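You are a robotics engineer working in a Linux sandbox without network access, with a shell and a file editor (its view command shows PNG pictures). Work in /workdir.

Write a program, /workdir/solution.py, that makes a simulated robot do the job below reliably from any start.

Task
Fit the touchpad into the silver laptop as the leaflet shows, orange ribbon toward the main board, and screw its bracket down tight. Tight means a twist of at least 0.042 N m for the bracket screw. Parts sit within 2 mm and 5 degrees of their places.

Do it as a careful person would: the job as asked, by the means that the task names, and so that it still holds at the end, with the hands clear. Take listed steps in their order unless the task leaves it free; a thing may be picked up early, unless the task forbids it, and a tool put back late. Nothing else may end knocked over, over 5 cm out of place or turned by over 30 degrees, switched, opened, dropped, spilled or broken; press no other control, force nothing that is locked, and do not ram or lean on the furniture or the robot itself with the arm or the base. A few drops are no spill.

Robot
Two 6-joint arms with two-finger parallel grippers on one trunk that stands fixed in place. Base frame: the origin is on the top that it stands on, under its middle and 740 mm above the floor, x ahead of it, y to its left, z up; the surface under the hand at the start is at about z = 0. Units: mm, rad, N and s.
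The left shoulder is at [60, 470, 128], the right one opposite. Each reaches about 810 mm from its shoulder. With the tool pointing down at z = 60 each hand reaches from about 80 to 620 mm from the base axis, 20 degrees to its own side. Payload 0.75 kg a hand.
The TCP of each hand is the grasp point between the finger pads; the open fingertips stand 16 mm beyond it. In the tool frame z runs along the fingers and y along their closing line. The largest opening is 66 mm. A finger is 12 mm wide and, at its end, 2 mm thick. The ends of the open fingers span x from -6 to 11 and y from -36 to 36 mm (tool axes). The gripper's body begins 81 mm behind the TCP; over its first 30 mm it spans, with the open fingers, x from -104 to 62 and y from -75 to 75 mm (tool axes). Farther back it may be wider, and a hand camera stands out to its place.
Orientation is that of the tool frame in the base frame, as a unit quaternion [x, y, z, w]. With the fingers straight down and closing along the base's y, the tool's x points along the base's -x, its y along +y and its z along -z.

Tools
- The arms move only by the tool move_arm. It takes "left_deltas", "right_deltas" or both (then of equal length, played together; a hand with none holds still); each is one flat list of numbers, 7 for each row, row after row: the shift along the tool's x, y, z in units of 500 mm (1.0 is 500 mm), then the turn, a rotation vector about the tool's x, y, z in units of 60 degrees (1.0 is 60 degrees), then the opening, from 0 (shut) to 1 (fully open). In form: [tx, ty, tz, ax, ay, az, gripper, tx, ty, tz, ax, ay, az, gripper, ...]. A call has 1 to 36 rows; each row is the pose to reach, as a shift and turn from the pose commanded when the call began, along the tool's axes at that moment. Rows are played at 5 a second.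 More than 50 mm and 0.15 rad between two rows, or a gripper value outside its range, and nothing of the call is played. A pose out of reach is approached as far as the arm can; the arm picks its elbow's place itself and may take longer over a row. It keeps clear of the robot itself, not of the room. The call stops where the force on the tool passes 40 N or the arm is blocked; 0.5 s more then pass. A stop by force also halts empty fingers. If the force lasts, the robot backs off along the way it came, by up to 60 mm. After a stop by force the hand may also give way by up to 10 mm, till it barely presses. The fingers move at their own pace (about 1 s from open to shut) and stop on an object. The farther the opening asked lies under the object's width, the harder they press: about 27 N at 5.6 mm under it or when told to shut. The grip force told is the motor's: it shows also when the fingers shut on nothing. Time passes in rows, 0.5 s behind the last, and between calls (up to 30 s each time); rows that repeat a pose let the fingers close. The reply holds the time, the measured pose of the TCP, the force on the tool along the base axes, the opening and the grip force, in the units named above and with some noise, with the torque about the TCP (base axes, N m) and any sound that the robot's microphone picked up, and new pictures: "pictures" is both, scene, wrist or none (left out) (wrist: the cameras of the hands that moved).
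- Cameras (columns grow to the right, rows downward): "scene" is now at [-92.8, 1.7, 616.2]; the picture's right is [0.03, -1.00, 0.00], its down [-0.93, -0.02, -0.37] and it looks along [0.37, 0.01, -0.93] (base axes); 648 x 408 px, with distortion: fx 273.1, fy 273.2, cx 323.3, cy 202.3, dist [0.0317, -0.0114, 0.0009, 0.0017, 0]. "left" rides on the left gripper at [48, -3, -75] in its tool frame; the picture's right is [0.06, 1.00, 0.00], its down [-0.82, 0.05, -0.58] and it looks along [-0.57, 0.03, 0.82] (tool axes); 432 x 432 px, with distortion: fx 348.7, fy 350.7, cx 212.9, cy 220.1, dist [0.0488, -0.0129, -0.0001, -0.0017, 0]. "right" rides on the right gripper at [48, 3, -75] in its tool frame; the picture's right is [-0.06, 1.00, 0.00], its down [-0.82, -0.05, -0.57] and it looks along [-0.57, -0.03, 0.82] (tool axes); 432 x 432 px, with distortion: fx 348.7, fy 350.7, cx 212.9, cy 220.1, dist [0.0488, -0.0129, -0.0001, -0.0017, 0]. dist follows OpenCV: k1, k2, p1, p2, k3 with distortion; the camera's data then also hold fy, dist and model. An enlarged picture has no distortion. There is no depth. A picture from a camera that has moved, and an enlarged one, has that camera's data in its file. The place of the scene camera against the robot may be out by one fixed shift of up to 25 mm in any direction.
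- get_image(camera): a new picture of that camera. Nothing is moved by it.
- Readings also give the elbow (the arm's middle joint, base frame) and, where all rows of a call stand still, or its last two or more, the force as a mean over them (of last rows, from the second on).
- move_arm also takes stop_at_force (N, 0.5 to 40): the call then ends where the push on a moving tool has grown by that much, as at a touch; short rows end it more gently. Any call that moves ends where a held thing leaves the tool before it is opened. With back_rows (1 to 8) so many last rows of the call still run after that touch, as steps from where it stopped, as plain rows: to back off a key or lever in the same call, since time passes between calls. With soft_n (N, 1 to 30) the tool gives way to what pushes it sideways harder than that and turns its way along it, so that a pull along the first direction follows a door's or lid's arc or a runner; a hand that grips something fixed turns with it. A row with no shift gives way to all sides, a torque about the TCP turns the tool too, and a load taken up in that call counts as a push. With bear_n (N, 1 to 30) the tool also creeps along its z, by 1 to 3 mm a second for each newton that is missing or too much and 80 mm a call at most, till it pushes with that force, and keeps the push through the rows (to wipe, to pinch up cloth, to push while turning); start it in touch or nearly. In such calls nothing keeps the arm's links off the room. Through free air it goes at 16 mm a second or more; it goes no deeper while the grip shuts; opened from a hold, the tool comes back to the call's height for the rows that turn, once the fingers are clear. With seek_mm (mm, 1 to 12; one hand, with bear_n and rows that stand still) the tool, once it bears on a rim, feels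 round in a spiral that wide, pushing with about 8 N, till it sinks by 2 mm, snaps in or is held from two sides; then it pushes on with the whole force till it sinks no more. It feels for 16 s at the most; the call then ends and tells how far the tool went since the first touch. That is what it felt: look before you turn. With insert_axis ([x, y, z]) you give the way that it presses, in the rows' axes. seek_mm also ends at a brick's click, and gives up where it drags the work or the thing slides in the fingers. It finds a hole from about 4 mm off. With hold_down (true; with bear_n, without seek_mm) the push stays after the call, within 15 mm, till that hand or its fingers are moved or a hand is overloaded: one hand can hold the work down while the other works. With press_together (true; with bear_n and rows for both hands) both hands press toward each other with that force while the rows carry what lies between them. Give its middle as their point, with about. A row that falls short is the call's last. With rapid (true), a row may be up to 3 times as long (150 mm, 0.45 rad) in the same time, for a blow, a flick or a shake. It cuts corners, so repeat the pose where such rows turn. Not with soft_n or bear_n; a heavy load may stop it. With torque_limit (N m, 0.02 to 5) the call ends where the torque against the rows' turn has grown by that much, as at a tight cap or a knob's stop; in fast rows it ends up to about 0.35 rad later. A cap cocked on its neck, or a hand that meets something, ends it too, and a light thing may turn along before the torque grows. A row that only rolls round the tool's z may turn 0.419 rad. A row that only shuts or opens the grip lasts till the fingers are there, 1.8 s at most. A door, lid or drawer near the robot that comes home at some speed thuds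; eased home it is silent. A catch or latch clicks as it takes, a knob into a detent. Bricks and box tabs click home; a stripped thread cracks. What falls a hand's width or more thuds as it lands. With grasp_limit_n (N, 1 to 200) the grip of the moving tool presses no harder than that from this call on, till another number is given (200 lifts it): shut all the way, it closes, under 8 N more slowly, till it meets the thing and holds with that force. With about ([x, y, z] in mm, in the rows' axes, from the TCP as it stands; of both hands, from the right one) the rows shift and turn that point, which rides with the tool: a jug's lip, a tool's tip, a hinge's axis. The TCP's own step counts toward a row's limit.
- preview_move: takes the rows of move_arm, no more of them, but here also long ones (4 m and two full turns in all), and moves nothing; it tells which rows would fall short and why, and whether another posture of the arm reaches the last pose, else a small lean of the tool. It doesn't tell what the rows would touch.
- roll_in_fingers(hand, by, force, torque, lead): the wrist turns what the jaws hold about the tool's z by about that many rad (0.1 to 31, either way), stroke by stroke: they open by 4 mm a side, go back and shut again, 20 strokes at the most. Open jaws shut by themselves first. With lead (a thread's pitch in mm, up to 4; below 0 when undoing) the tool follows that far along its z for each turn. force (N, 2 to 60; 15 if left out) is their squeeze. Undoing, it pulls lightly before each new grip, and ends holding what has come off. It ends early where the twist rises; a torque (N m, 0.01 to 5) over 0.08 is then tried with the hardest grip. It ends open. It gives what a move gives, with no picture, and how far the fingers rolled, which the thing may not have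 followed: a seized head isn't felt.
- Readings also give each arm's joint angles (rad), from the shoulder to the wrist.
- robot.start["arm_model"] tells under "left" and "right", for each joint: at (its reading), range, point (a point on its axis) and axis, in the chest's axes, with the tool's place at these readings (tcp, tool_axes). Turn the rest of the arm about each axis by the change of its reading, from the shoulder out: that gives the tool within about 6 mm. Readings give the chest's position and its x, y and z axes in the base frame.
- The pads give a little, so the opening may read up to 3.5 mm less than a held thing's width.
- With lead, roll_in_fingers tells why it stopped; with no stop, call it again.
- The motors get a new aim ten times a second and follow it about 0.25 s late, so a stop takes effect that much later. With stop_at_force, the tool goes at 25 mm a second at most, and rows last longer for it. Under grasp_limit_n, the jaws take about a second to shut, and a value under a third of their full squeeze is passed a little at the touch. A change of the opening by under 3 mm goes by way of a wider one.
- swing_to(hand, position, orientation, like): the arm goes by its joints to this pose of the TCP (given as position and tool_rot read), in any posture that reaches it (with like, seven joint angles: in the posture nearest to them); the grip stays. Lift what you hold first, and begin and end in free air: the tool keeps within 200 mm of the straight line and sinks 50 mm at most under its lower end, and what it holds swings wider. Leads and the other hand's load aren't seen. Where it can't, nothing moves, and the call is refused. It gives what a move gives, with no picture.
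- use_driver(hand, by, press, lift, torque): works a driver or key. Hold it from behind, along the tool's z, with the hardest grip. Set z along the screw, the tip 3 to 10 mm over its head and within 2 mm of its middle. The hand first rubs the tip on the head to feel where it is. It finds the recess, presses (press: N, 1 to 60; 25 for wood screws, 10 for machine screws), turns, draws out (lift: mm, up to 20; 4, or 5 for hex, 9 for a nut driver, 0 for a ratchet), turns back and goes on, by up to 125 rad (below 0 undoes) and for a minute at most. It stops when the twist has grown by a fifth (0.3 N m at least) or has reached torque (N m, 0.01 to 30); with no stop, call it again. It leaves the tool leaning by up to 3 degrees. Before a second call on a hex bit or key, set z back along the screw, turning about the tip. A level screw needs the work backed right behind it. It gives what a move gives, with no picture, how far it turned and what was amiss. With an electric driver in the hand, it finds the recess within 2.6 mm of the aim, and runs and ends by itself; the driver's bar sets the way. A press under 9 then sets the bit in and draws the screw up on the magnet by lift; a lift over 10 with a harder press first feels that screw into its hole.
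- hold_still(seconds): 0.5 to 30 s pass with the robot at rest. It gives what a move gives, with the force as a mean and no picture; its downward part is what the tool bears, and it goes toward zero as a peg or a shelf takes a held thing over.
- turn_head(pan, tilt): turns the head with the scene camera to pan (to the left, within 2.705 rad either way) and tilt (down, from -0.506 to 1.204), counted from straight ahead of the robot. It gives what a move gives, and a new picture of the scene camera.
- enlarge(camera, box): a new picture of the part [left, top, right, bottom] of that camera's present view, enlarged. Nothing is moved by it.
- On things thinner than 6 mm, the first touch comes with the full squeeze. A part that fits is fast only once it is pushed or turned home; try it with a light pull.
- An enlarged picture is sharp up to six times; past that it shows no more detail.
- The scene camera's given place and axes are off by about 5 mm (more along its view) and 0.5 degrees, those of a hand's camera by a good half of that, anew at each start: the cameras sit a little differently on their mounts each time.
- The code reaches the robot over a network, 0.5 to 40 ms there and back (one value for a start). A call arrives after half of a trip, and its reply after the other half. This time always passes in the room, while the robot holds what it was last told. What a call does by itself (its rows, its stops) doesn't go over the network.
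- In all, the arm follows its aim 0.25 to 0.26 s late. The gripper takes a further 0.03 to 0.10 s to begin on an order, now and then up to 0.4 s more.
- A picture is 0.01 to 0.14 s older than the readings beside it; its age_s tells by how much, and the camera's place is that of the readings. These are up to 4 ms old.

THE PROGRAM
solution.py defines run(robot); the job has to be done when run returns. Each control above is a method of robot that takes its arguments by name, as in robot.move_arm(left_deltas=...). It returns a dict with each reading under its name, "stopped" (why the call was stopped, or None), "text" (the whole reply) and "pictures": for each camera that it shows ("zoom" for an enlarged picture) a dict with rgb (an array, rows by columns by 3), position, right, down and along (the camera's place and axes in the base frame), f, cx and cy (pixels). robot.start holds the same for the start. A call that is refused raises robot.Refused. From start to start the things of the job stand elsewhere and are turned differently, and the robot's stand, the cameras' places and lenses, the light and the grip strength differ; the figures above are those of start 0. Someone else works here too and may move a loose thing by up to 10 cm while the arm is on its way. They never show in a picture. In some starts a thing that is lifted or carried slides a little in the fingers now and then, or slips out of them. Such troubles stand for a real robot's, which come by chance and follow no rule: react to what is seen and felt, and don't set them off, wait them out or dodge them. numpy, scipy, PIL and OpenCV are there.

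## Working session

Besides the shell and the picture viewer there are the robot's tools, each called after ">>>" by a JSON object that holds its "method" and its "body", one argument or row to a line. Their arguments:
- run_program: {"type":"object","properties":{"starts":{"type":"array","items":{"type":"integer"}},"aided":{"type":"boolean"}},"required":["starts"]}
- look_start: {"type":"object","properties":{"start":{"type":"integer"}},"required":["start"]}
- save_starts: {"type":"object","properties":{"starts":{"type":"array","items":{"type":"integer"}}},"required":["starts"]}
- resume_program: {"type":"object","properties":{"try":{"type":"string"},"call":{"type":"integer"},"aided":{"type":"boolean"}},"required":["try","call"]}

Start 0 reads:
t: 0.0
left_position: [342.7, 81.2, 209.4]
left_tool_rot: [0.003, 1.0, 0.006, -0.004]
left_wrist_force: [0.3, -0.4, 0.8]
left_moment: [0.01, 0.01, 0.02]
left_gripper_width: 65.9
left_gripper_force: 0.0
left_joint angles: [0.942, 0.459, 0.0, 0.984, 0.0, 1.714, 0.935]
left_elbow: [169.2, 318.9, 371.2]
right_position: [303.1, -181.5, 288.4]
right_tool_rot: [-0.001, 1.0, -0.006, -0.004]
right_wrist_force: [0.5, -0.8, 0.0]
right_moment: [0.04, -0.01, 0.01]
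right_gripper_width: 65.9
right_gripper_force: 0.1
right_joint angles: [0.871, 0.096, 0.0, 1.248, 0.0, 1.812, 0.867]
right_elbow: [117.1, -403.0, 421.1]
chest position: [0.0, -0.2, 128.0]
chest axes: [[1.0, -0.0002, 0.0], [0.0002, 1.0, 0.0], [0.0, 0.0, 1.0]]
head pan, tilt: [0.026, 1.19]
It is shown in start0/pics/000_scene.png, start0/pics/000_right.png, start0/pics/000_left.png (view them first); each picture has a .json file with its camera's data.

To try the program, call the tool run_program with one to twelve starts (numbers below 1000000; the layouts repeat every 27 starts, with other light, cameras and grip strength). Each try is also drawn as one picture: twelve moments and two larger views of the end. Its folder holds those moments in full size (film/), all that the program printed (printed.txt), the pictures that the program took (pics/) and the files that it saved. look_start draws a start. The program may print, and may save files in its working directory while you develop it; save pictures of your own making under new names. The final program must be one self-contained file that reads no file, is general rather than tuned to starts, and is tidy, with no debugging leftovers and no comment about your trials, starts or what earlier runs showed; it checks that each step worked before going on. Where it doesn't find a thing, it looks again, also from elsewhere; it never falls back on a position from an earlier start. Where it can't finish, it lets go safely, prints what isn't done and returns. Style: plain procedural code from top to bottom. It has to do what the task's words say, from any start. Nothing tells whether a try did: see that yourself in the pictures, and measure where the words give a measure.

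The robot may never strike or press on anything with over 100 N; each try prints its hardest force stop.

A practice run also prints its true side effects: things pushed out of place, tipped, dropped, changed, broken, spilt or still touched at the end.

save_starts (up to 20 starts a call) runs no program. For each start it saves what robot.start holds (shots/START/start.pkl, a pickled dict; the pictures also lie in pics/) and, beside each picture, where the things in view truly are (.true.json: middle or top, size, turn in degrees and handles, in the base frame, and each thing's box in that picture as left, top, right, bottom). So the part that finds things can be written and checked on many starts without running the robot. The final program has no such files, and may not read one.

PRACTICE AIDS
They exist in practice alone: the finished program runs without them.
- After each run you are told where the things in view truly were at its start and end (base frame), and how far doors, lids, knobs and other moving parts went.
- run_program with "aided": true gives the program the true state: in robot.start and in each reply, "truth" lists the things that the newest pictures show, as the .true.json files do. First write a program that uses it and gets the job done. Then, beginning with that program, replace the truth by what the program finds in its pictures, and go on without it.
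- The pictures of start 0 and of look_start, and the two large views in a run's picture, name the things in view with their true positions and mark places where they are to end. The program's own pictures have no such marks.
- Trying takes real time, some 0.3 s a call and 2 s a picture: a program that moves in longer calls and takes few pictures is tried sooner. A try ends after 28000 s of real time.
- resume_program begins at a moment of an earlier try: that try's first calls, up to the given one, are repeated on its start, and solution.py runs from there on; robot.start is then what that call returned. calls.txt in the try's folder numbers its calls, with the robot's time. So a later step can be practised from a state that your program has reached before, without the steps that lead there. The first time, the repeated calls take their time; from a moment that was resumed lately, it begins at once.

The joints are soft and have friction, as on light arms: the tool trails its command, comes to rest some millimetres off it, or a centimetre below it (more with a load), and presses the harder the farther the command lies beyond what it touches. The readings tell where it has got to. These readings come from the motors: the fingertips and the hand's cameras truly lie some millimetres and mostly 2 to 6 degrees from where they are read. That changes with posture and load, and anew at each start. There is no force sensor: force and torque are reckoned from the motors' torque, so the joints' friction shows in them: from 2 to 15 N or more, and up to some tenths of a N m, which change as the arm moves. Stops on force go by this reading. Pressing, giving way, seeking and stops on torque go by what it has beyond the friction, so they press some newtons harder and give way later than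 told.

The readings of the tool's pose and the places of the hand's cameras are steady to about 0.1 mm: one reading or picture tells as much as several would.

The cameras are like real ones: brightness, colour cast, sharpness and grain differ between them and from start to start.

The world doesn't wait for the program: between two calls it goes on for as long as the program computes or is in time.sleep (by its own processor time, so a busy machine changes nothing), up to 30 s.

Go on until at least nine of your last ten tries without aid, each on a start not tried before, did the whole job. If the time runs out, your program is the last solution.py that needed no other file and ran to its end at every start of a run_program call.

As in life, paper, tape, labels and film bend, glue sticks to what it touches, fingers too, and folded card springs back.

```bash
cd /workdir; ls -laR . | head -50; cat start0/pics/*.json; nproc; free -g; python3 -c "import cv2, scipy, numpy; print(cv2.__version__, scipy.__version__, numpy.__version__)"
```

```text
.:
total 16
drwxr-xr-x  4 agent agent 4096 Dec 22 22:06 .
drwxr-xr-x 22 root  root  4096 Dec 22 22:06 ..
drwxr-xr-x  2 agent agent 4096 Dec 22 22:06 pics
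drwxr-xr-x  3 agent agent 4096 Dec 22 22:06 start0

./pics:
total 8
drwxr-xr-x 2 agent agent 4096 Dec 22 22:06 .
drwxr-xr-x 4 agent agent 4096 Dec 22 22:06 ..

./start0:
total 12
drwxr-xr-x 3 agent agent 4096 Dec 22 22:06 .
drwxr-xr-x 4 agent agent 4096 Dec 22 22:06 ..
drwxr-xr-x 2 agent agent 4096 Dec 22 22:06 pics

./start0/pics:
total 808
drwxr-xr-x 2 agent agent   4096 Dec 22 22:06 .
drwxr-xr-x 3 agent agent   4096 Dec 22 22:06 ..
-rw-r--r-- 1 agent agent    274 Jan  1  1970 000_left.json
-rw-r--r-- 1 agent agent 232873 Jan  1  1970 000_left.png
-rw-r--r-- 1 agent agent    278 Jan  1  1970 000_right.json
-rw-r--r-- 1 agent agent 233055 Jan  1  1970 000_right.png
-rw-r--r-- 1 agent agent    270 Jan  1  1970 000_scene.json
-rw-r--r-- 1 agent agent 336059 Jan  1  1970 000_scene.png
{"position": [295.6, 77.6, 285.4], "right": [-0.0538, 0.9985, 0.0141], "down": [0.8221, 0.0362, 0.5683], "along": [0.5669, 0.0422, -0.8227], "f": 348.7, "cx": 212.9, "cy": 220.1, "fy": 350.7, "dist": [0.0488, -0.0129, -0.0001, -0.0017, 0], "model": "radial", "age_s": 0.027}{"position": [257.0, -178.1, 364.1], "right": [0.0579, 0.9982, -0.0117], "down": [0.8225, -0.0411, 0.5674], "along": [0.5659, -0.0425, -0.8234], "f": 348.7, "cx": 212.9, "cy": 220.1, "fy": 350.7, "dist": [0.0488, -0.0129, -0.0001, -0.0017, 0], "model": "radial", "age_s": 0.043}{"position": [-92.8, 1.7, 616.2], "right": [0.0259, -0.9997, 0.0], "down": [-0.9282, -0.024, -0.3714], "along": [0.3713, 0.0096, -0.9285], "f": 273.1, "cx": 323.3, "cy": 202.3, "fy": 273.2, "dist": [0.0317, -0.0114, 0.0009, 0.0017, 0], "model": "radial", "age_s": 0.044}2
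               total        used        free      shared  buff/cache   available
Mem:               3           0           3           0           0           3
Swap:              0           0           0
4.12.0 1.16.1 2.3.5
```

View /workdir/start0/pics/000_scene.png

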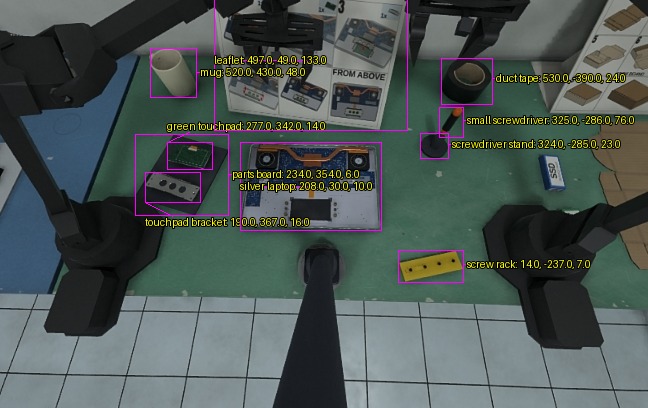

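View /workdir/start0/pics/000_right.png

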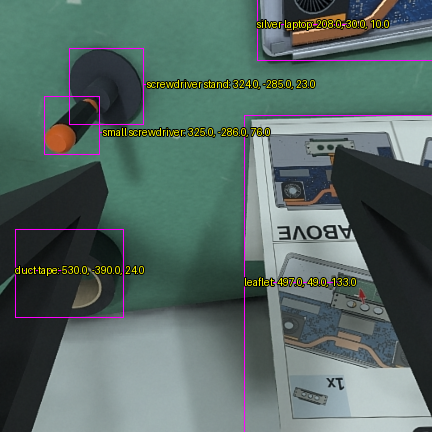

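View /workdir/start0/pics/000_left.png

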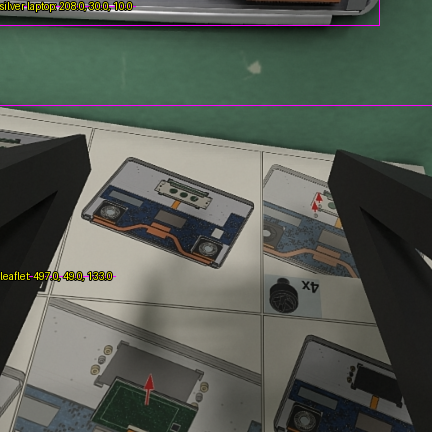

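>>> {"method": "save_starts", "body": {
  "starts": [0,1,2,3,4,5,6,7,8,9,10,11,12,13,14,15,16,17,18,19]
}}

```text
shots/0: start.pkl, pics/000_scene.true.json, pics/000_right.true.json, pics/000_left.true.json
shots/1: start.pkl, pics/000_scene.true.json, pics/000_right.true.json, pics/000_left.true.json
shots/2: start.pkl, pics/000_scene.true.json, pics/000_right.true.json, pics/000_left.true.json
shots/3: start.pkl, pics/000_scene.true.json, pics/000_right.true.json, pics/000_left.true.json
shots/4: start.pkl, pics/000_scene.true.json, pics/000_right.true.json, pics/000_left.true.json
shots/5: start.pkl, pics/000_scene.true.json, pics/000_right.true.json, pics/000_left.true.json
shots/6: start.pkl, pics/000_scene.true.json, pics/000_right.true.json, pics/000_left.true.json
shots/7: start.pkl, pics/000_scene.true.json, pics/000_right.true.json, pics/000_left.true.json
shots/8: start.pkl, pics/000_scene.true.json, pics/000_right.true.json, pics/000_left.true.json
shots/9: start.pkl, pics/000_scene.true.json, pics/000_right.true.json, pics/000_left.true.json
shots/10: start.pkl, pics/000_scene.true.json, pics/000_right.true.json, pics/000_left.true.json
shots/11: start.pkl, pics/000_scene.true.json, pics/000_right.true.json, pics/000_left.true.json
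shots/12: start.pkl, pics/000_scene.true.json, pics/000_right.true.json, pics/000_left.true.json
shots/13: start.pkl, pics/000_scene.true.json, pics/000_right.true.json, pics/000_left.true.json
shots/14: start.pkl, pics/000_scene.true.json, pics/000_right.true.json, pics/000_left.true.json
shots/15: start.pkl, pics/000_scene.true.json, pics/000_right.true.json, pics/000_left.true.json
shots/16: start.pkl, pics/000_scene.true.json, pics/000_right.true.json, pics/000_left.true.json
shots/17: start.pkl, pics/000_scene.true.json, pics/000_right.true.json, pics/000_left.true.json
shots/18: start.pkl, pics/000_scene.true.json, pics/000_right.true.json, pics/000_left.true.json
shots/19: start.pkl, pics/000_scene.true.json, pics/000_right.true.json, pics/000_left.true.json
```

>>> {"method": "save_starts", "body": {
  "starts": [20,21,22,23,24,25,26,27,28,29,30,31,32,33,34,35,36,37,38,39]
}}

```text
shots/20: start.pkl, pics/000_scene.true.json, pics/000_right.true.json, pics/000_left.true.json
shots/21: start.pkl, pics/000_scene.true.json, pics/000_right.true.json, pics/000_left.true.json
shots/22: start.pkl, pics/000_scene.true.json, pics/000_right.true.json, pics/000_left.true.json
shots/23: start.pkl, pics/000_scene.true.json, pics/000_right.true.json, pics/000_left.true.json
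shots/24: start.pkl, pics/000_scene.true.json, pics/000_right.true.json, pics/000_left.true.json
shots/25: start.pkl, pics/000_scene.true.json, pics/000_right.true.json, pics/000_left.true.json
shots/26: start.pkl, pics/000_scene.true.json, pics/000_right.true.json, pics/000_left.true.json
shots/27: start.pkl, pics/000_scene.true.json, pics/000_right.true.json, pics/000_left.true.json
shots/28: start.pkl, pics/000_scene.true.json, pics/000_right.true.json, pics/000_left.true.json
shots/29: start.pkl, pics/000_scene.true.json, pics/000_right.true.json, pics/000_left.true.json
shots/30: start.pkl, pics/000_scene.true.json, pics/000_right.true.json, pics/000_left.true.json
shots/31: start.pkl, pics/000_scene.true.json, pics/000_right.true.json, pics/000_left.true.json
shots/32: start.pkl, pics/000_scene.true.json, pics/000_right.true.json, pics/000_left.true.json
shots/33: start.pkl, pics/000_scene.true.json, pics/000_right.true.json, pics/000_left.true.json
shots/34: start.pkl, pics/000_scene.true.json, pics/000_right.true.json, pics/000_left.true.json
shots/35: start.pkl, pics/000_scene.true.json, pics/000_right.true.json, pics/000_left.true.json
shots/36: start.pkl, pics/000_scene.true.json, pics/000_right.true.json, pics/000_left.true.json
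shots/37: start.pkl, pics/000_scene.true.json, pics/000_right.true.json, pics/000_left.true.json
shots/38: start.pkl, pics/000_scene.true.json, pics/000_right.true.json, pics/000_left.true.json
shots/39: start.pkl, pics/000_scene.true.json, pics/000_right.true.json, pics/000_left.true.json
```

```bash
cd /workdir; ls shots/0 shots/0/pics; cat shots/0/pics/000_scene.true.json; python3 -c "
import pickle
s=pickle.load(open('shots/0/start.pkl','rb'))
for k,v in s.items():
    if k=='pictures':
        for c,p in v.items(): print(c,{a:(b if a!='rgb' else b.shape) for a,b in p.items()})
    else: print(k,v)
"; df -h /workdir; pip list 2>/dev/null
```

```text
shots/0:
pics
start.pkl

shots/0/pics:
000_left.json
000_left.png
000_left.true.json
000_right.json
000_right.png
000_right.true.json
000_scene.json
000_scene.png
000_scene.true.json
{"time_s": 0.0, "things": [{"name": "green touchpad", "centre": [277.0, 342.0, 14.0], "size": [96.0, 54.0, 4.0], "yaw": -103.0, "tilt": 0, "foot_top_z": [12.0, 16.0], "box": [167, 142, 212, 169]}, {"name": "touchpad bracket", "centre": [190.0, 367.0, 16.0], "size": [128.0, 40.0, 8.0], "yaw": -108.0, "tilt": 0, "foot_top_z": [12.0, 20.0], "box": [145, 172, 200, 202]}, {"name": "leaflet", "centre": [497.0, 49.0, 133.0], "size": [420.0, 193.0, 265.0], "yaw": -97.0, "tilt": 0, "foot_top_z": [0.0, 265.0], "box": [214, -4, 407, 130]}, {"name": "small screwdriver", "centre": [325.0, -286.0, 76.0], "size": [19.0, 19.0, 136.0], "yaw": -85.0, "tilt": 1, "foot_top_z": [8.0, 144.0], "box": [439, 107, 463, 137]}, {"name": "silver laptop", "centre": [208.0, 30.0, 10.0], "size": [325.0, 231.0, 19.0], "yaw": -90.0, "tilt": 0, "foot_top_z": [0.0, 19.0], "box": [240, 142, 381, 230]}, {"name": "screwdriver stand", "centre": [324.0, -285.0, 23.0], "size": [68.0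, 66.0, 46.0], "yaw": -85.0, "tilt": 0, "foot_top_z": [0.0, 46.0], "box": [420, 133, 448, 158]}, {"name": "parts board", "centre": [234.0, 354.0, 6.0], "size": [160.0, 190.0, 12.0], "yaw": -106.0, "tilt": 0, "foot_top_z": [0.0, 12.0], "box": [135, 134, 228, 215]}, {"name": "duct tape", "centre": [530.0, -390.0, 24.0], "size": [115.0, 115.0, 48.0], "yaw": -90.0, "tilt": 0, "foot_top_z": [0.0, 48.0], "box": [441, 58, 492, 104]}, {"name": "screw rack", "centre": [14.0, -237.0, 7.0], "size": [130.0, 40.0, 13.0], "yaw": -77.0, "tilt": 0, "foot_top_z": [0.0, 13.0], "box": [398, 250, 463, 282]}, {"name": "mug", "centre": [520.0, 430.0, 48.0], "size": [116.0, 78.0, 95.0], "yaw": 60.0, "tilt": 0, "foot_top_z": [0.0, 95.0], "handles": [[547.0, 476.0, 56.0]], "box": [150, 48, 196, 97]}]}stopped None
text t: 0.0
left_position: [342.7, 81.2, 209.4]
left_tool_rot: [0.003, 1.0, 0.006, -0.004]
left_wrist_force: [0.3, -0.4, 0.8]
left_moment: [0.01, 0.01, 0.02]
left_gripper_width: 65.9
left_gripper_force: 0.0
left_joint angles: [0.942, 0.459, 0.0, 0.984, 0.0, 1.714, 0.935]
left_elbow: [169.2, 318.9, 371.2]
right_position: [303.1, -181.5, 288.4]
right_tool_rot: [-0.001, 1.0, -0.006, -0.004]
right_wrist_force: [0.5, -0.8, 0.0]
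right_moment: [0.04, -0.01, 0.01]
right_gripper_width: 65.9
right_gripper_force: 0.1
right_joint angles: [0.871, 0.096, 0.0, 1.248, 0.0, 1.812, 0.867]
right_elbow: [117.1, -403.0, 421.1]
chest position: [0.0, -0.2, 128.0]
chest axes: [[1.0, -0.0002, 0.0], [0.0002, 1.0, 0.0], [0.0, 0.0, 1.0]]
head pan, tilt: [0.026, 1.19]
t 0.0
left_position [342.7, 81.2, 209.4]
left_tool_rot [0.003, 1.0, 0.006, -0.004]
left_wrist_force [0.3, -0.4, 0.8]
left_moment [0.01, 0.01, 0.02]
left_gripper_width 65.9
left_gripper_force 0.0
left_joint angles [0.942, 0.459, 0.0, 0.984, 0.0, 1.714, 0.935]
left_elbow [169.2, 318.9, 371.2]
right_position [303.1, -181.5, 288.4]
right_tool_rot [-0.001, 1.0, -0.006, -0.004]
right_wrist_force [0.5, -0.8, 0.0]
right_moment [0.04, -0.01, 0.01]
right_gripper_width 65.9
right_gripper_force 0.1
right_joint angles [0.871, 0.096, 0.0, 1.248, 0.0, 1.812, 0.867]
right_elbow [117.1, -403.0, 421.1]
chest position [0.0, -0.2, 128.0]
chest axes [[1.0, -0.0002, 0.0], [0.0002, 1.0, 0.0], [0.0, 0.0, 1.0]]
head pan, tilt [0.026, 1.19]
scene {'position': array([-92.8,   1.7, 616.2]), 'right': array([ 0.0259, -0.9997,  0.    ]), 'down': array([-0.9282, -0.024 , -0.3714]), 'along': array([ 0.3713,  0.0096, -0.9285]), 'f': 273.1, 'cx': 323.3, 'cy': 202.3, 'fy': 273.2, 'dist': array([ 0.0317, -0.0114,  0.0009,  0.0017,  0.    ]), 'model': 'radial', 'age_s': 0.044, 'rgb': (408, 648, 3)}
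right {'position': array([ 257. , -178.1,  364.1]), 'right': array([ 0.0579,  0.9982, -0.0117]), 'down': array([ 0.8225, -0.0411,  0.5674]), 'along': array([ 0.5659, -0.0425, -0.8234]), 'f': 348.7, 'cx': 212.9, 'cy': 220.1, 'fy': 350.7, 'dist': array([ 0.0488, -0.0129, -0.0001, -0.0017,  0.    ]), 'model': 'radial', 'age_s': 0.043, 'rgb': (432, 432, 3)}
left {'position': array([295.6,  77.6, 285.4]), 'right': array([-0.0538,  0.9985,  0.0141]), 'down': array([0.8221, 0.0362, 0.5683]), 'along': array([ 0.5669,  0.0422, -0.8227]), 'f': 348.7, 'cx': 212.9, 'cy': 220.1, 'fy': 350.7, 'dist': array([ 0.0488, -0.0129, -0.0001, -0.0017,  0.    ]), 'model': 'radial', 'age_s': 0.027, 'rgb': (432, 432, 3)}
arm_model {'left': {'at': [0.94213, 0.45815, 0.0, 0.98437, -0.00017, 1.71444, 0.93567], 'range': [[-3.05433, 3.05433], [-1.81514, 1.22173], [0.0, 0.0], [0.03491, 3.10669], [-3.05433, 3.05433], [-1.8326, 2.19911], [-3.05433, 3.05433]], 'point': [[60.0, 470.0, -48.0], [60.0, 470.0, 0.0], [60.0, 470.0, 0.0], [169.4, 319.5, 242.8], [286.1, 159.0, 268.3], [344.4, 78.8, 281.1], [343.4, 80.1, 176.4]], 'axis': [[0.0, 0.0, -1.0], [0.8089, 0.588, 0.0], [0.0, 0.0, 0.0], [0.8089, 0.588, 0.0], [-0.5832, 0.8022, -0.1278], [0.8089, 0.588, 0.0001], [0.009, -0.0126, 0.9999]], 'slides': [False, False, False, False, False, False, False], 'tcp': [342.7, 81.3, 81.4], 'tool_axes': [[-1.0, 0.0057, 0.0083], [0.0058, 0.9999, 0.0125], [-0.0082, 0.0126, -0.9999]]}, 'right': {'at': [0.87074, 0.09617, 0.0, 1.24826, -0.00017, 1.81235, 0.86778], 'range': [[-3.05433, 3.05433], [-1.81514, 1.22173], [0.0, 0.0], [0.03491, 3.10669], [-3.05433, 3.05433], [-1.8326, 2.19911], [-3.05433, 3.05433]], 'point': [[60.0, -470.0, -48.0], [60.0, -470.0, 0.0], [60.0, -470.0, 0.0], [116.8, -402.6, 292.9], [242.3, -253.6, 337.8],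 [305.1, -179.0, 360.3], [304.1, -180.3, 255.5]], 'axis': [[0.0, 0.0, 1.0], [-0.7648, 0.6443, 0.0], [0.0, 0.0, 0.0], [-0.7648, 0.6443, 0.0], [0.6279, 0.7453, 0.2244], [-0.7647, 0.6443, -0.0001], [-0.0097, -0.0117, -0.9999]], 'slides': [False, False, False, False, False, False, False], 'tcp': [303.3, -181.4, 160.5], 'tool_axes': [[-1.0, -0.002, 0.0089], [-0.0021, 0.9999, -0.0117], [-0.0089, -0.0117, -0.9999]]}}
Filesystem      Size  Used Avail Use% Mounted on
/dev/vda        252G  1.5G   80G   2% /
```

```bash
cd /workdir; python3 -c "
import cv2,numpy as np
for b in range(3):
    ims=[cv2.imread(f'shots/{i}/pics/000_scene.png') for i in range(b*9,b*9+9)]
    for i,m in enumerate(ims): cv2.putText(m,str(b*9+i),(10,390),0,1,(0,0,255),2)
    cv2.imwrite(f'/tmp/m{b}.png',np.vstack([np.hstack(ims[r*3:r*3+3]) for r in range(3)]))
"
```

```text
(no output)
```

View /tmp/m0.png

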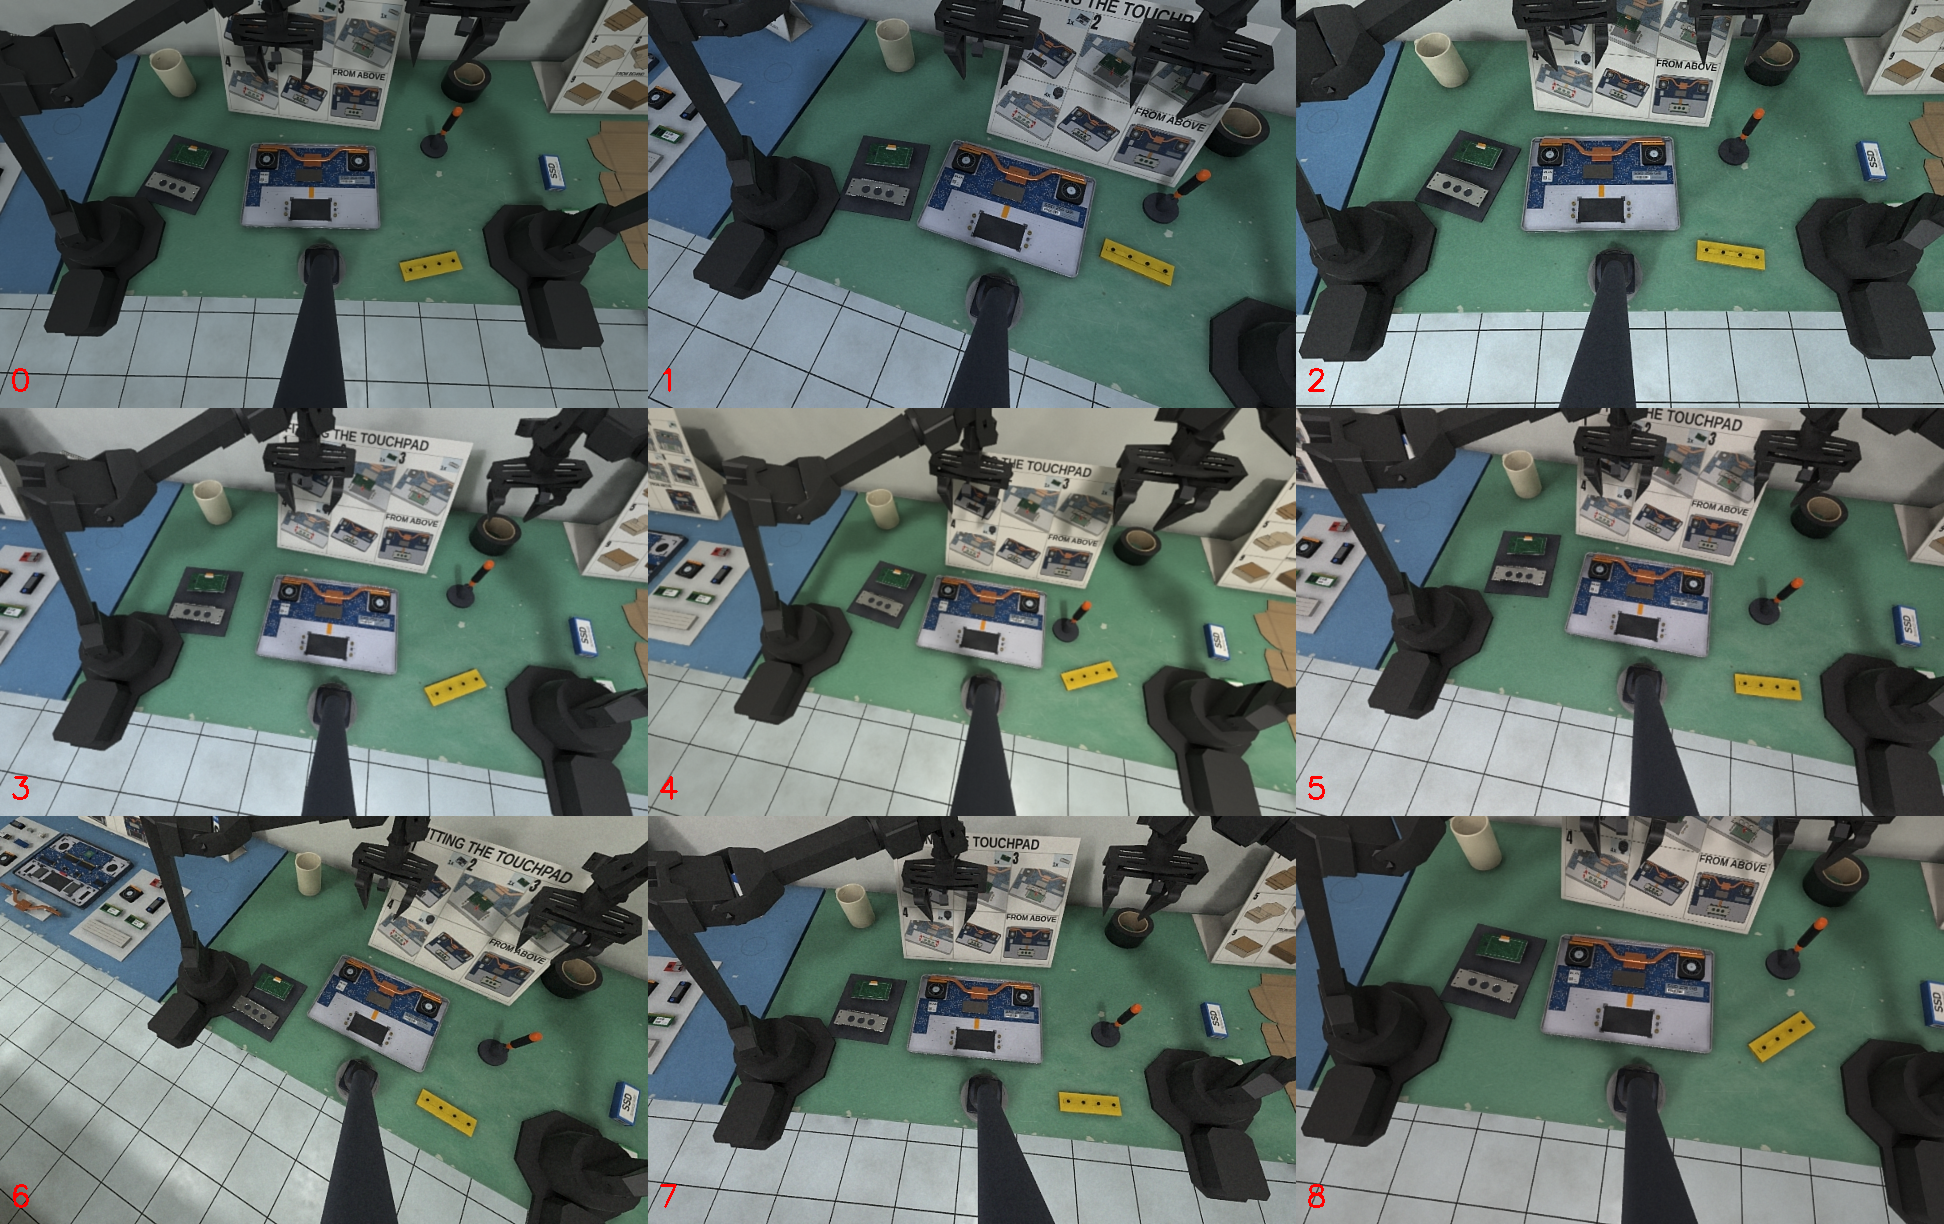

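```bash
cd /workdir; python3 -c "
import json,pickle
for n in ['green touchpad','touchpad bracket','parts board','silver laptop','small screwdriver','screwdriver stand','screw rack','leaflet','mug','duct tape']:
    print(n)
    for i in range(30):
        t=json.load(open(f'shots/{i}/pics/000_scene.true.json'))['things']
        for x in t:
            if x['name']==n: print('  ',i,x['centre'],x['yaw'],x['tilt'],end=';')
    print()
names=set()
for i in range(40):
    for c in ['scene','left','right']:
        for x in json.load(open(f'shots/{i}/pics/000_{c}.true.json'))['things']: names.add((x['name'],tuple(x['size'])))
print(sorted(names))
for i in range(12):
    s=pickle.load(open(f'shots/{i}/start.pkl','rb'))
    print(i,s['left_position'],s['right_position'],s['head pan, tilt'],s['pictures']['scene']['f'],s['pictures']['left']['f'],s['pictures']['scene']['position'],s['chest position'],s['pictures']['left']['dist'])
"
```

```text
green touchpad
   0 [277.0, 342.0, 14.0] -103.0 0;   1 [228.0, 311.0, 14.0] -78.0 0;   2 [273.0, 309.0, 14.0] -106.0 0;   3 [266.0, 362.0, 14.0] -85.0 0;   4 [283.0, 310.0, 14.0] -96.0 0;   5 [308.0, 350.0, 14.0] -82.0 0;   6 [129.0, 315.0, 14.0] -88.0 0;   7 [253.0, 315.0, 14.0] -90.0 0;   8 [266.0, 309.0, 14.0] -95.0 0;   9 [321.0, 299.0, 14.0] -97.0 0;   10 [184.0, 296.0, 14.0] -89.0 0;   11 [280.0, 360.0, 14.0] -52.0 0;   12 [304.0, 349.0, 14.0] -111.0 0;   13 [286.0, 302.0, 14.0] -106.0 0;   14 [222.0, 318.0, 14.0] -84.0 0;   15 [286.0, 352.0, 14.0] -82.0 0;   16 [251.0, 326.0, 14.0] -73.0 0;   17 [162.0, 310.0, 14.0] -83.0 0;   18 [254.0, 337.0, 14.0] -74.0 0;   19 [227.0, 295.0, 14.0] -87.0 0;   20 [302.0, 369.0, 14.0] -59.0 0;   21 [287.0, 302.0, 14.0] -101.0 0;   22 [108.0, 329.0, 14.0] -85.0 0;   23 [282.0, 303.0, 14.0] -87.0 0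;   24 [194.0, 298.0, 14.0] -90.0 0;   25 [250.0, 337.0, 14.0] -79.0 0;   26 [292.0, 357.0, 14.0] -95.0 0;   27 [277.0, 342.0, 14.0] -103.0 0;   28 [228.0, 311.0, 14.0] -78.0 0;   29 [273.0, 309.0, 14.0] -106.0 0;
touchpad bracket
   0 [190.0, 367.0, 16.0] -108.0 0;   1 [139.0, 297.0, 16.0] -83.0 0;   2 [188.0, 338.0, 16.0] -111.0 0;   3 [176.0, 359.0, 16.0] -90.0 0;   4 [194.0, 324.0, 16.0] -101.0 0;   5 [219.0, 341.0, 16.0] -87.0 0;   6 [39.0, 317.0, 16.0] -93.0 0;   7 [163.0, 320.0, 16.0] -95.0 0;   8 [177.0, 321.0, 16.0] -100.0 0;   9 [232.0, 314.0, 16.0] -102.0 0;   10 [94.0, 298.0, 16.0] -94.0 0;   11 [206.0, 308.0, 16.0] -57.0 0;   12 [222.0, 386.0, 16.0] -116.0 0;   13 [202.0, 332.0, 16.0] -111.0 0;   14 [132.0, 314.0, 16.0] -89.0 0;   15 [196.0, 344.0, 16.0] -87.0 0;   16 [164.0, 304.0, 16.0] -78.0 0;   17 [72.0, 303.0, 16.0] -88.0 0;   18 [166.0, 318.0, 16.0] -79.0 0;   19 [137.0, 295.0, 16.0] -92.0 0;   20 [223.0, 327.0, 16.0] -64.0 0;   21 [200.0, 325.0, 16.0] -106.0 0;   22 [18.0, 325.0, 16.0] -90.0 0;   23 [192.0, 303.0, 16.0] -92.0 0;   24 [104.0, 303.0, 16.0] -95.0 0;   25 [161.0, 324.0, 16.0] -84.0 0;   26 [203.0, 370.0, 16.0] -100.0 0;   27 [190.0, 367.0, 16.0] -108.0 0;   28 [139.0, 297.0, 16.0] -83.0 0;   29 [188.0, 338.0, 16.0] -111.0 0;
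parts board
   0 [234.0, 354.0, 6.0] -106.0 0;   1 [184.0, 304.0, 6.0] -81.0 0;   2 [231.0, 323.0, 6.0] -109.0 0;   3 [221.0, 361.0, 6.0] -88.0 0;   4 [238.0, 317.0, 6.0] -99.0 0;   5 [263.0, 345.0, 6.0] -85.0 0;   6 [84.0, 316.0, 6.0] -91.0 0;   7 [208.0, 317.0, 6.0] -93.0 0;   8 [222.0, 315.0, 6.0] -98.0 0;   9 [276.0, 306.0, 6.0] -100.0 0;   10 [139.0, 297.0, 6.0] -92.0 0;   11 [243.0, 334.0, 6.0] -55.0 0;   12 [263.0, 368.0, 6.0] -114.0 0;   13 [244.0, 317.0, 6.0] -109.0 0;   14 [177.0, 316.0, 6.0] -87.0 0;   15 [241.0, 348.0, 6.0] -85.0 0;   16 [207.0, 315.0, 6.0] -76.0 0;   17 [117.0, 306.0, 6.0] -86.0 0;   18 [210.0, 327.0, 6.0] -77.0 0;   19 [182.0, 295.0, 6.0] -90.0 0;   20 [262.0, 348.0, 6.0] -62.0 0;   21 [244.0, 313.0, 6.0] -104.0 0;   22 [63.0, 327.0, 6.0] -88.0 0;   23 [237.0, 303.0, 6.0] -90.0 0;   24 [149.0, 300.0, 6.0] -93.0 0;   25 [205.0, 331.0, 6.0] -82.0 0;   26 [248.0, 364.0, 6.0] -98.0 0;   27 [234.0, 354.0, 6.0] -106.0 0;   28 [184.0, 304.0, 6.0] -81.0 0;   29 [231.0, 323.0, 6.0] -109.0 0;
silver laptop
   0 [208.0, 30.0, 10.0] -90.0 0;   1 [208.0, 30.0, 10.0] -90.0 0;   2 [208.0, 30.0, 10.0] -90.0 0;   3 [208.0, 30.0, 10.0] -90.0 0;   4 [208.0, 30.0, 10.0] -90.0 0;   5 [208.0, 30.0, 10.0] -90.0 0;   6 [208.0, 30.0, 10.0] -90.0 0;   7 [208.0, 30.0, 10.0] -90.0 0;   8 [208.0, 30.0, 10.0] -90.0 0;   9 [208.0, 30.0, 10.0] -90.0 0;   10 [208.0, 30.0, 10.0] -90.0 0;   11 [208.0, 30.0, 10.0] -90.0 0;   12 [208.0, 30.0, 10.0] -90.0 0;   13 [208.0, 30.0, 10.0] -90.0 0;   14 [208.0, 30.0, 10.0] -90.0 0;   15 [208.0, 30.0, 10.0] -90.0 0;   16 [208.0, 30.0, 10.0] -90.0 0;   17 [208.0, 30.0, 10.0] -90.0 0;   18 [208.0, 30.0, 10.0] -90.0 0;   19 [208.0, 30.0, 10.0] -90.0 0;   20 [208.0, 30.0, 10.0] -90.0 0;   21 [208.0, 30.0, 10.0] -90.0 0;   22 [208.0, 30.0,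 10.0] -90.0 0;   23 [208.0, 30.0, 10.0] -90.0 0;   24 [208.0, 30.0, 10.0] -90.0 0;   25 [208.0, 30.0, 10.0] -90.0 0;   26 [208.0, 30.0, 10.0] -90.0 0;   27 [208.0, 30.0, 10.0] -90.0 0;   28 [208.0, 30.0, 10.0] -90.0 0;   29 [208.0, 30.0, 10.0] -90.0 0;
small screwdriver
   0 [325.0, -286.0, 76.0] -85.0 1;   1 [297.0, -269.0, 76.0] -91.0 1;   2 [281.0, -270.0, 76.0] -116.0 1;   3 [326.0, -292.0, 76.0] -93.0 1;   4 [214.0, -189.0, 76.0] -78.0 1;   5 [234.0, -257.0, 76.0] -95.0 1;   6 [231.0, -271.0, 76.0] -111.0 1;   7 [188.0, -292.0, 76.0] -87.0 1;   8 [308.0, -276.0, 76.0] -83.0 1;   9 [329.0, -265.0, 76.0] -128.0 1;   10 [206.0, -233.0, 76.0] -70.0 1;   11 [305.0, -241.0, 76.0] -86.0 1;   12 [213.0, -288.0, 76.0] -100.0 1;   13 [255.0, -228.0, 76.0] -93.0 1;   14 [266.0, -218.0, 76.0] -57.0 1;   15 [238.0, -279.0, 76.0] -127.0 1;   16 [303.0, -205.0, 76.0] -81.0 1;   17 [317.0, -268.0, 76.0] -66.0 1;   18 [299.0, -267.0, 76.0] -97.0 1;   19 [197.0, -251.0, 76.0] -95.0 1;   20 [226.0, -237.0, 76.0] -93.0 1;   21 [284.0, -200.0, 76.0] -117.0 1;   22 [354.0, -252.0, 76.0] -102.0 1;   23 [231.0, -229.0, 76.0] -64.0 1;   24 [217.0, -280.0, 76.0] -77.0 1;   25 [191.0, -212.0, 76.0] -111.0 1;   26 [208.0, -216.0, 76.0] -100.0 1;   27 [325.0, -286.0, 76.0] -85.0 1;   28 [297.0, -269.0, 76.0] -91.0 1;   29 [281.0, -270.0, 76.0] -116.0 1;
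screwdriver stand
   0 [324.0, -285.0, 23.0] -85.0 0;   1 [296.0, -268.0, 23.0] -91.0 0;   2 [281.0, -269.0, 23.0] -116.0 0;   3 [326.0, -292.0, 23.0] -93.0 0;   4 [213.0, -188.0, 23.0] -78.0 0;   5 [233.0, -257.0, 23.0] -95.0 0;   6 [231.0, -270.0, 23.0] -111.0 0;   7 [188.0, -291.0, 23.0] -87.0 0;   8 [307.0, -276.0, 23.0] -83.0 0;   9 [329.0, -264.0, 23.0] -128.0 0;   10 [205.0, -233.0, 23.0] -70.0 0;   11 [304.0, -240.0, 23.0] -86.0 0;   12 [212.0, -287.0, 23.0] -100.0 0;   13 [254.0, -227.0, 23.0] -93.0 0;   14 [265.0, -218.0, 23.0] -57.0 0;   15 [238.0, -278.0, 23.0] -127.0 0;   16 [302.0, -204.0, 23.0] -81.0 0;   17 [316.0, -268.0, 23.0] -66.0 0;   18 [298.0, -266.0, 23.0] -97.0 0;   19 [197.0, -250.0, 23.0] -95.0 0;   20 [225.0, -236.0, 23.0] -93.0 0;   21 [283.0, -199.0, 23.0] -117.0 0;   22 [354.0, -251.0, 23.0] -102.0 0;   23 [230.0, -229.0, 23.0] -64.0 0;   24 [216.0, -279.0, 23.0] -77.0 0;   25 [190.0, -211.0, 23.0] -111.0 0;   26 [207.0, -215.0, 23.0] -100.0 0;   27 [324.0, -285.0, 23.0] -85.0 0;   28 [296.0, -268.0, 23.0] -91.0 0;   29 [281.0, -269.0, 23.0] -116.0 0;
screw rack
   0 [14.0, -237.0, 7.0] -77.0 0;   1 [165.0, -234.0, 7.0] -96.0 0;   2 [44.0, -226.0, 7.0] -99.0 0;   3 [87.0, -260.0, 7.0] -62.0 0;   4 [101.0, -243.0, 7.0] -65.0 0;   5 [56.0, -257.0, 7.0] -85.0 0;   6 [39.0, -210.0, 7.0] -94.0 0;   7 [14.0, -232.0, 7.0] -89.0 0;   8 [146.0, -264.0, 7.0] -51.0 0;   9 [135.0, -255.0, 7.0] -71.0 0;   10 [40.0, -134.0, 7.0] -97.0 0;   11 [22.0, -252.0, 7.0] -63.0 0;   12 [100.0, -294.0, 7.0] -113.0 0;   13 [95.0, -284.0, 7.0] -84.0 0;   14 [154.0, -303.0, 7.0] -86.0 0;   15 [120.0, -258.0, 7.0] -74.0 0;   16 [171.0, -243.0, 7.0] -85.0 0;   17 [28.0, -129.0, 7.0] -117.0 0;   18 [175.0, -215.0, 7.0] -95.0 0;   19 [10.0, -238.0, 7.0] -78.0 0;   20 [95.0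, -285.0, 7.0] -81.0 0;   21 [79.0, -252.0, 7.0] -62.0 0;   22 [172.0, -268.0, 7.0] -93.0 0;   23 [104.0, -273.0, 7.0] -91.0 0;   24 [66.0, -240.0, 7.0] -92.0 0;   25 [83.0, -272.0, 7.0] -71.0 0;   26 [115.0, -295.0, 7.0] -102.0 0;   27 [14.0, -237.0, 7.0] -77.0 0;   28 [165.0, -234.0, 7.0] -96.0 0;   29 [44.0, -226.0, 7.0] -99.0 0;
leaflet
   0 [497.0, 49.0, 133.0] -97.0 0;   1 [455.0, -83.0, 133.0] -92.0 0;   2 [471.0, -24.0, 133.0] -97.0 0;   3 [496.0, -5.0, 133.0] -94.0 0;   4 [457.0, -34.0, 133.0] -91.0 0;   5 [458.0, 21.0, 133.0] -94.0 0;   6 [479.0, -70.0, 133.0] -91.0 0;   7 [473.0, 48.0, 133.0] -89.0 0;   8 [491.0, -6.0, 133.0] -96.0 0;   9 [522.0, 4.0, 133.0] -89.0 0;   10 [446.0, 51.0, 133.0] -91.0 0;   11 [468.0, -51.0, 133.0] -87.0 0;   12 [466.0, -65.0, 133.0] -88.0 0;   13 [486.0, -61.0, 133.0] -93.0 0;   14 [481.0, -35.0, 133.0] -88.0 0;   15 [471.0, -53.0, 133.0] -91.0 0;   16 [485.0, 39.0, 133.0] -85.0 0;   17 [454.0, 59.0, 133.0] -91.0 0;   18 [492.0, -45.0, 133.0] -87.0 0;   19 [482.0, 33.0, 133.0] -92.0 0;   20 [497.0, -32.0, 133.0] -82.0 0;   21 [480.0, -74.0, 133.0] -93.0 0;   22 [493.0, 64.0, 133.0] -80.0 0;   23 [483.0, 10.0, 133.0] -101.0 0;   24 [457.0, 62.0, 133.0] -85.0 0;   25 [489.0, 103.0, 133.0] -100.0 0;   26 [497.0, 7.0, 133.0] -92.0 0;   27 [497.0, 49.0, 133.0] -97.0 0;   28 [455.0, -83.0, 133.0] -92.0 0;   29 [471.0, -24.0, 133.0] -97.0 0;
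mug
   0 [520.0, 430.0, 48.0] 60.0 0;   1 [520.0, 430.0, 48.0] 60.0 0;   2 [520.0, 430.0, 48.0] 60.0 0;   3 [520.0, 430.0, 48.0] 60.0 0;   4 [520.0, 430.0, 48.0] 60.0 0;   5 [520.0, 430.0, 48.0] 60.0 0;   6 [520.0, 430.0, 48.0] 60.0 0;   7 [520.0, 430.0, 48.0] 60.0 0;   8 [520.0, 430.0, 48.0] 60.0 0;   9 [520.0, 430.0, 48.0] 60.0 0;   10 [520.0, 430.0, 48.0] 60.0 0;   11 [520.0, 430.0, 48.0] 60.0 0;   12 [520.0, 430.0, 48.0] 60.0 0;   15 [520.0, 430.0, 48.0] 60.0 0;   17 [520.0, 430.0, 48.0] 60.0 0;   18 [520.0, 430.0, 48.0] 60.0 0;   20 [520.0, 430.0, 48.0] 60.0 0;   21 [520.0, 430.0, 48.0] 60.0 0;   22 [520.0, 430.0, 48.0] 60.0 0;   24 [520.0, 430.0, 48.0] 60.0 0;   25 [520.0, 430.0, 48.0] 60.0 0;   27 [520.0, 430.0, 48.0] 60.0 0;   28 [520.0, 430.0, 48.0] 60.0 0;   29 [520.0, 430.0, 48.0] 60.0 0;
duct tape
   0 [530.0, -390.0, 24.0] -90.0 0;   1 [530.0, -390.0, 24.0] -90.0 0;   2 [530.0, -390.0, 24.0] -90.0 0;   3 [530.0, -390.0, 24.0] -90.0 0;   4 [530.0, -390.0, 24.0] -90.0 0;   5 [530.0, -390.0, 24.0] -90.0 0;   6 [530.0, -390.0, 24.0] -90.0 0;   7 [530.0, -390.0, 24.0] -90.0 0;   8 [530.0, -390.0, 24.0] -90.0 0;   9 [530.0, -390.0, 24.0] -90.0 0;   10 [530.0, -390.0, 24.0] -90.0 0;   11 [530.0, -390.0, 24.0] -90.0 0;   12 [530.0, -390.0, 24.0] -90.0 0;   13 [530.0, -390.0, 24.0] -90.0 0;   14 [530.0, -390.0, 24.0] -90.0 0;   15 [530.0, -390.0, 24.0] -90.0 0;   16 [530.0, -390.0, 24.0] -90.0 0;   17 [530.0, -390.0, 24.0] -90.0 0;   18 [530.0, -390.0, 24.0] -90.0 0;   19 [530.0, -390.0, 24.0] -90.0 0;   20 [530.0, -390.0, 24.0] -90.0 0;   21 [530.0, -390.0, 24.0] -90.0 0;   22 [530.0, -390.0, 24.0] -90.0 0;   23 [530.0, -390.0, 24.0] -90.0 0;   24 [530.0, -390.0, 24.0] -90.0 0;   25 [530.0, -390.0, 24.0] -90.0 0;   26 [530.0, -390.0, 24.0] -90.0 0;   27 [530.0, -390.0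, 24.0] -90.0 0;   28 [530.0, -390.0, 24.0] -90.0 0;   29 [530.0, -390.0, 24.0] -90.0 0;Traceback (most recent call last):
  File "<string>", line 13, in <module>
    for x in json.load(open(f'shots/{i}/pics/000_{c}.true.json'))['things']: names.add((x['name'],tuple(x['size'])))
                                                                                                        ~^^^^^^^^
KeyError: 'size'
```

>>> {"method": "look_start", "body": {
  "start": 4
}}

```text
t: 0.0
left_position: [339.4, 95.8, 241.6]
left_tool_rot: [0.003, 1.0, 0.006, -0.005]
left_wrist_force: [1.2, -0.1, 0.9]
left_moment: [0.02, 0.04, 0.01]
left_gripper_width: 66.1
left_gripper_force: 0.1
left_joint angles: [0.929, 0.422, 0.0, 0.934, 0.002, 1.803, 0.923]
left_elbow: [166.1, 328.2, 376.8]
right_position: [287.8, -205.9, 312.7]
right_tool_rot: [-0.001, 1.0, -0.006, -0.004]
right_wrist_force: [1.7, -0.6, 1.3]
right_moment: [0.0, 0.02, 0.03]
right_gripper_width: 66.1
right_gripper_force: 0.0
right_joint angles: [0.86, 0.016, 0.0, 1.265, -0.002, 1.874, 0.857]
right_elbow: [102.0, -420.9, 427.0]
chest position: [-0.0, -0.1, 128.1]
chest axes: [[1.0, -0.0002, 0.0], [0.0002, 1.0, 0.0], [0.0, 0.0, 1.0]]
head pan, tilt: [0.187, 1.082]
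pictures: runs/003_start4/pics/000_scene.png, runs/003_start4/pics/000_right.png, runs/003_start4/pics/000_left.png
```

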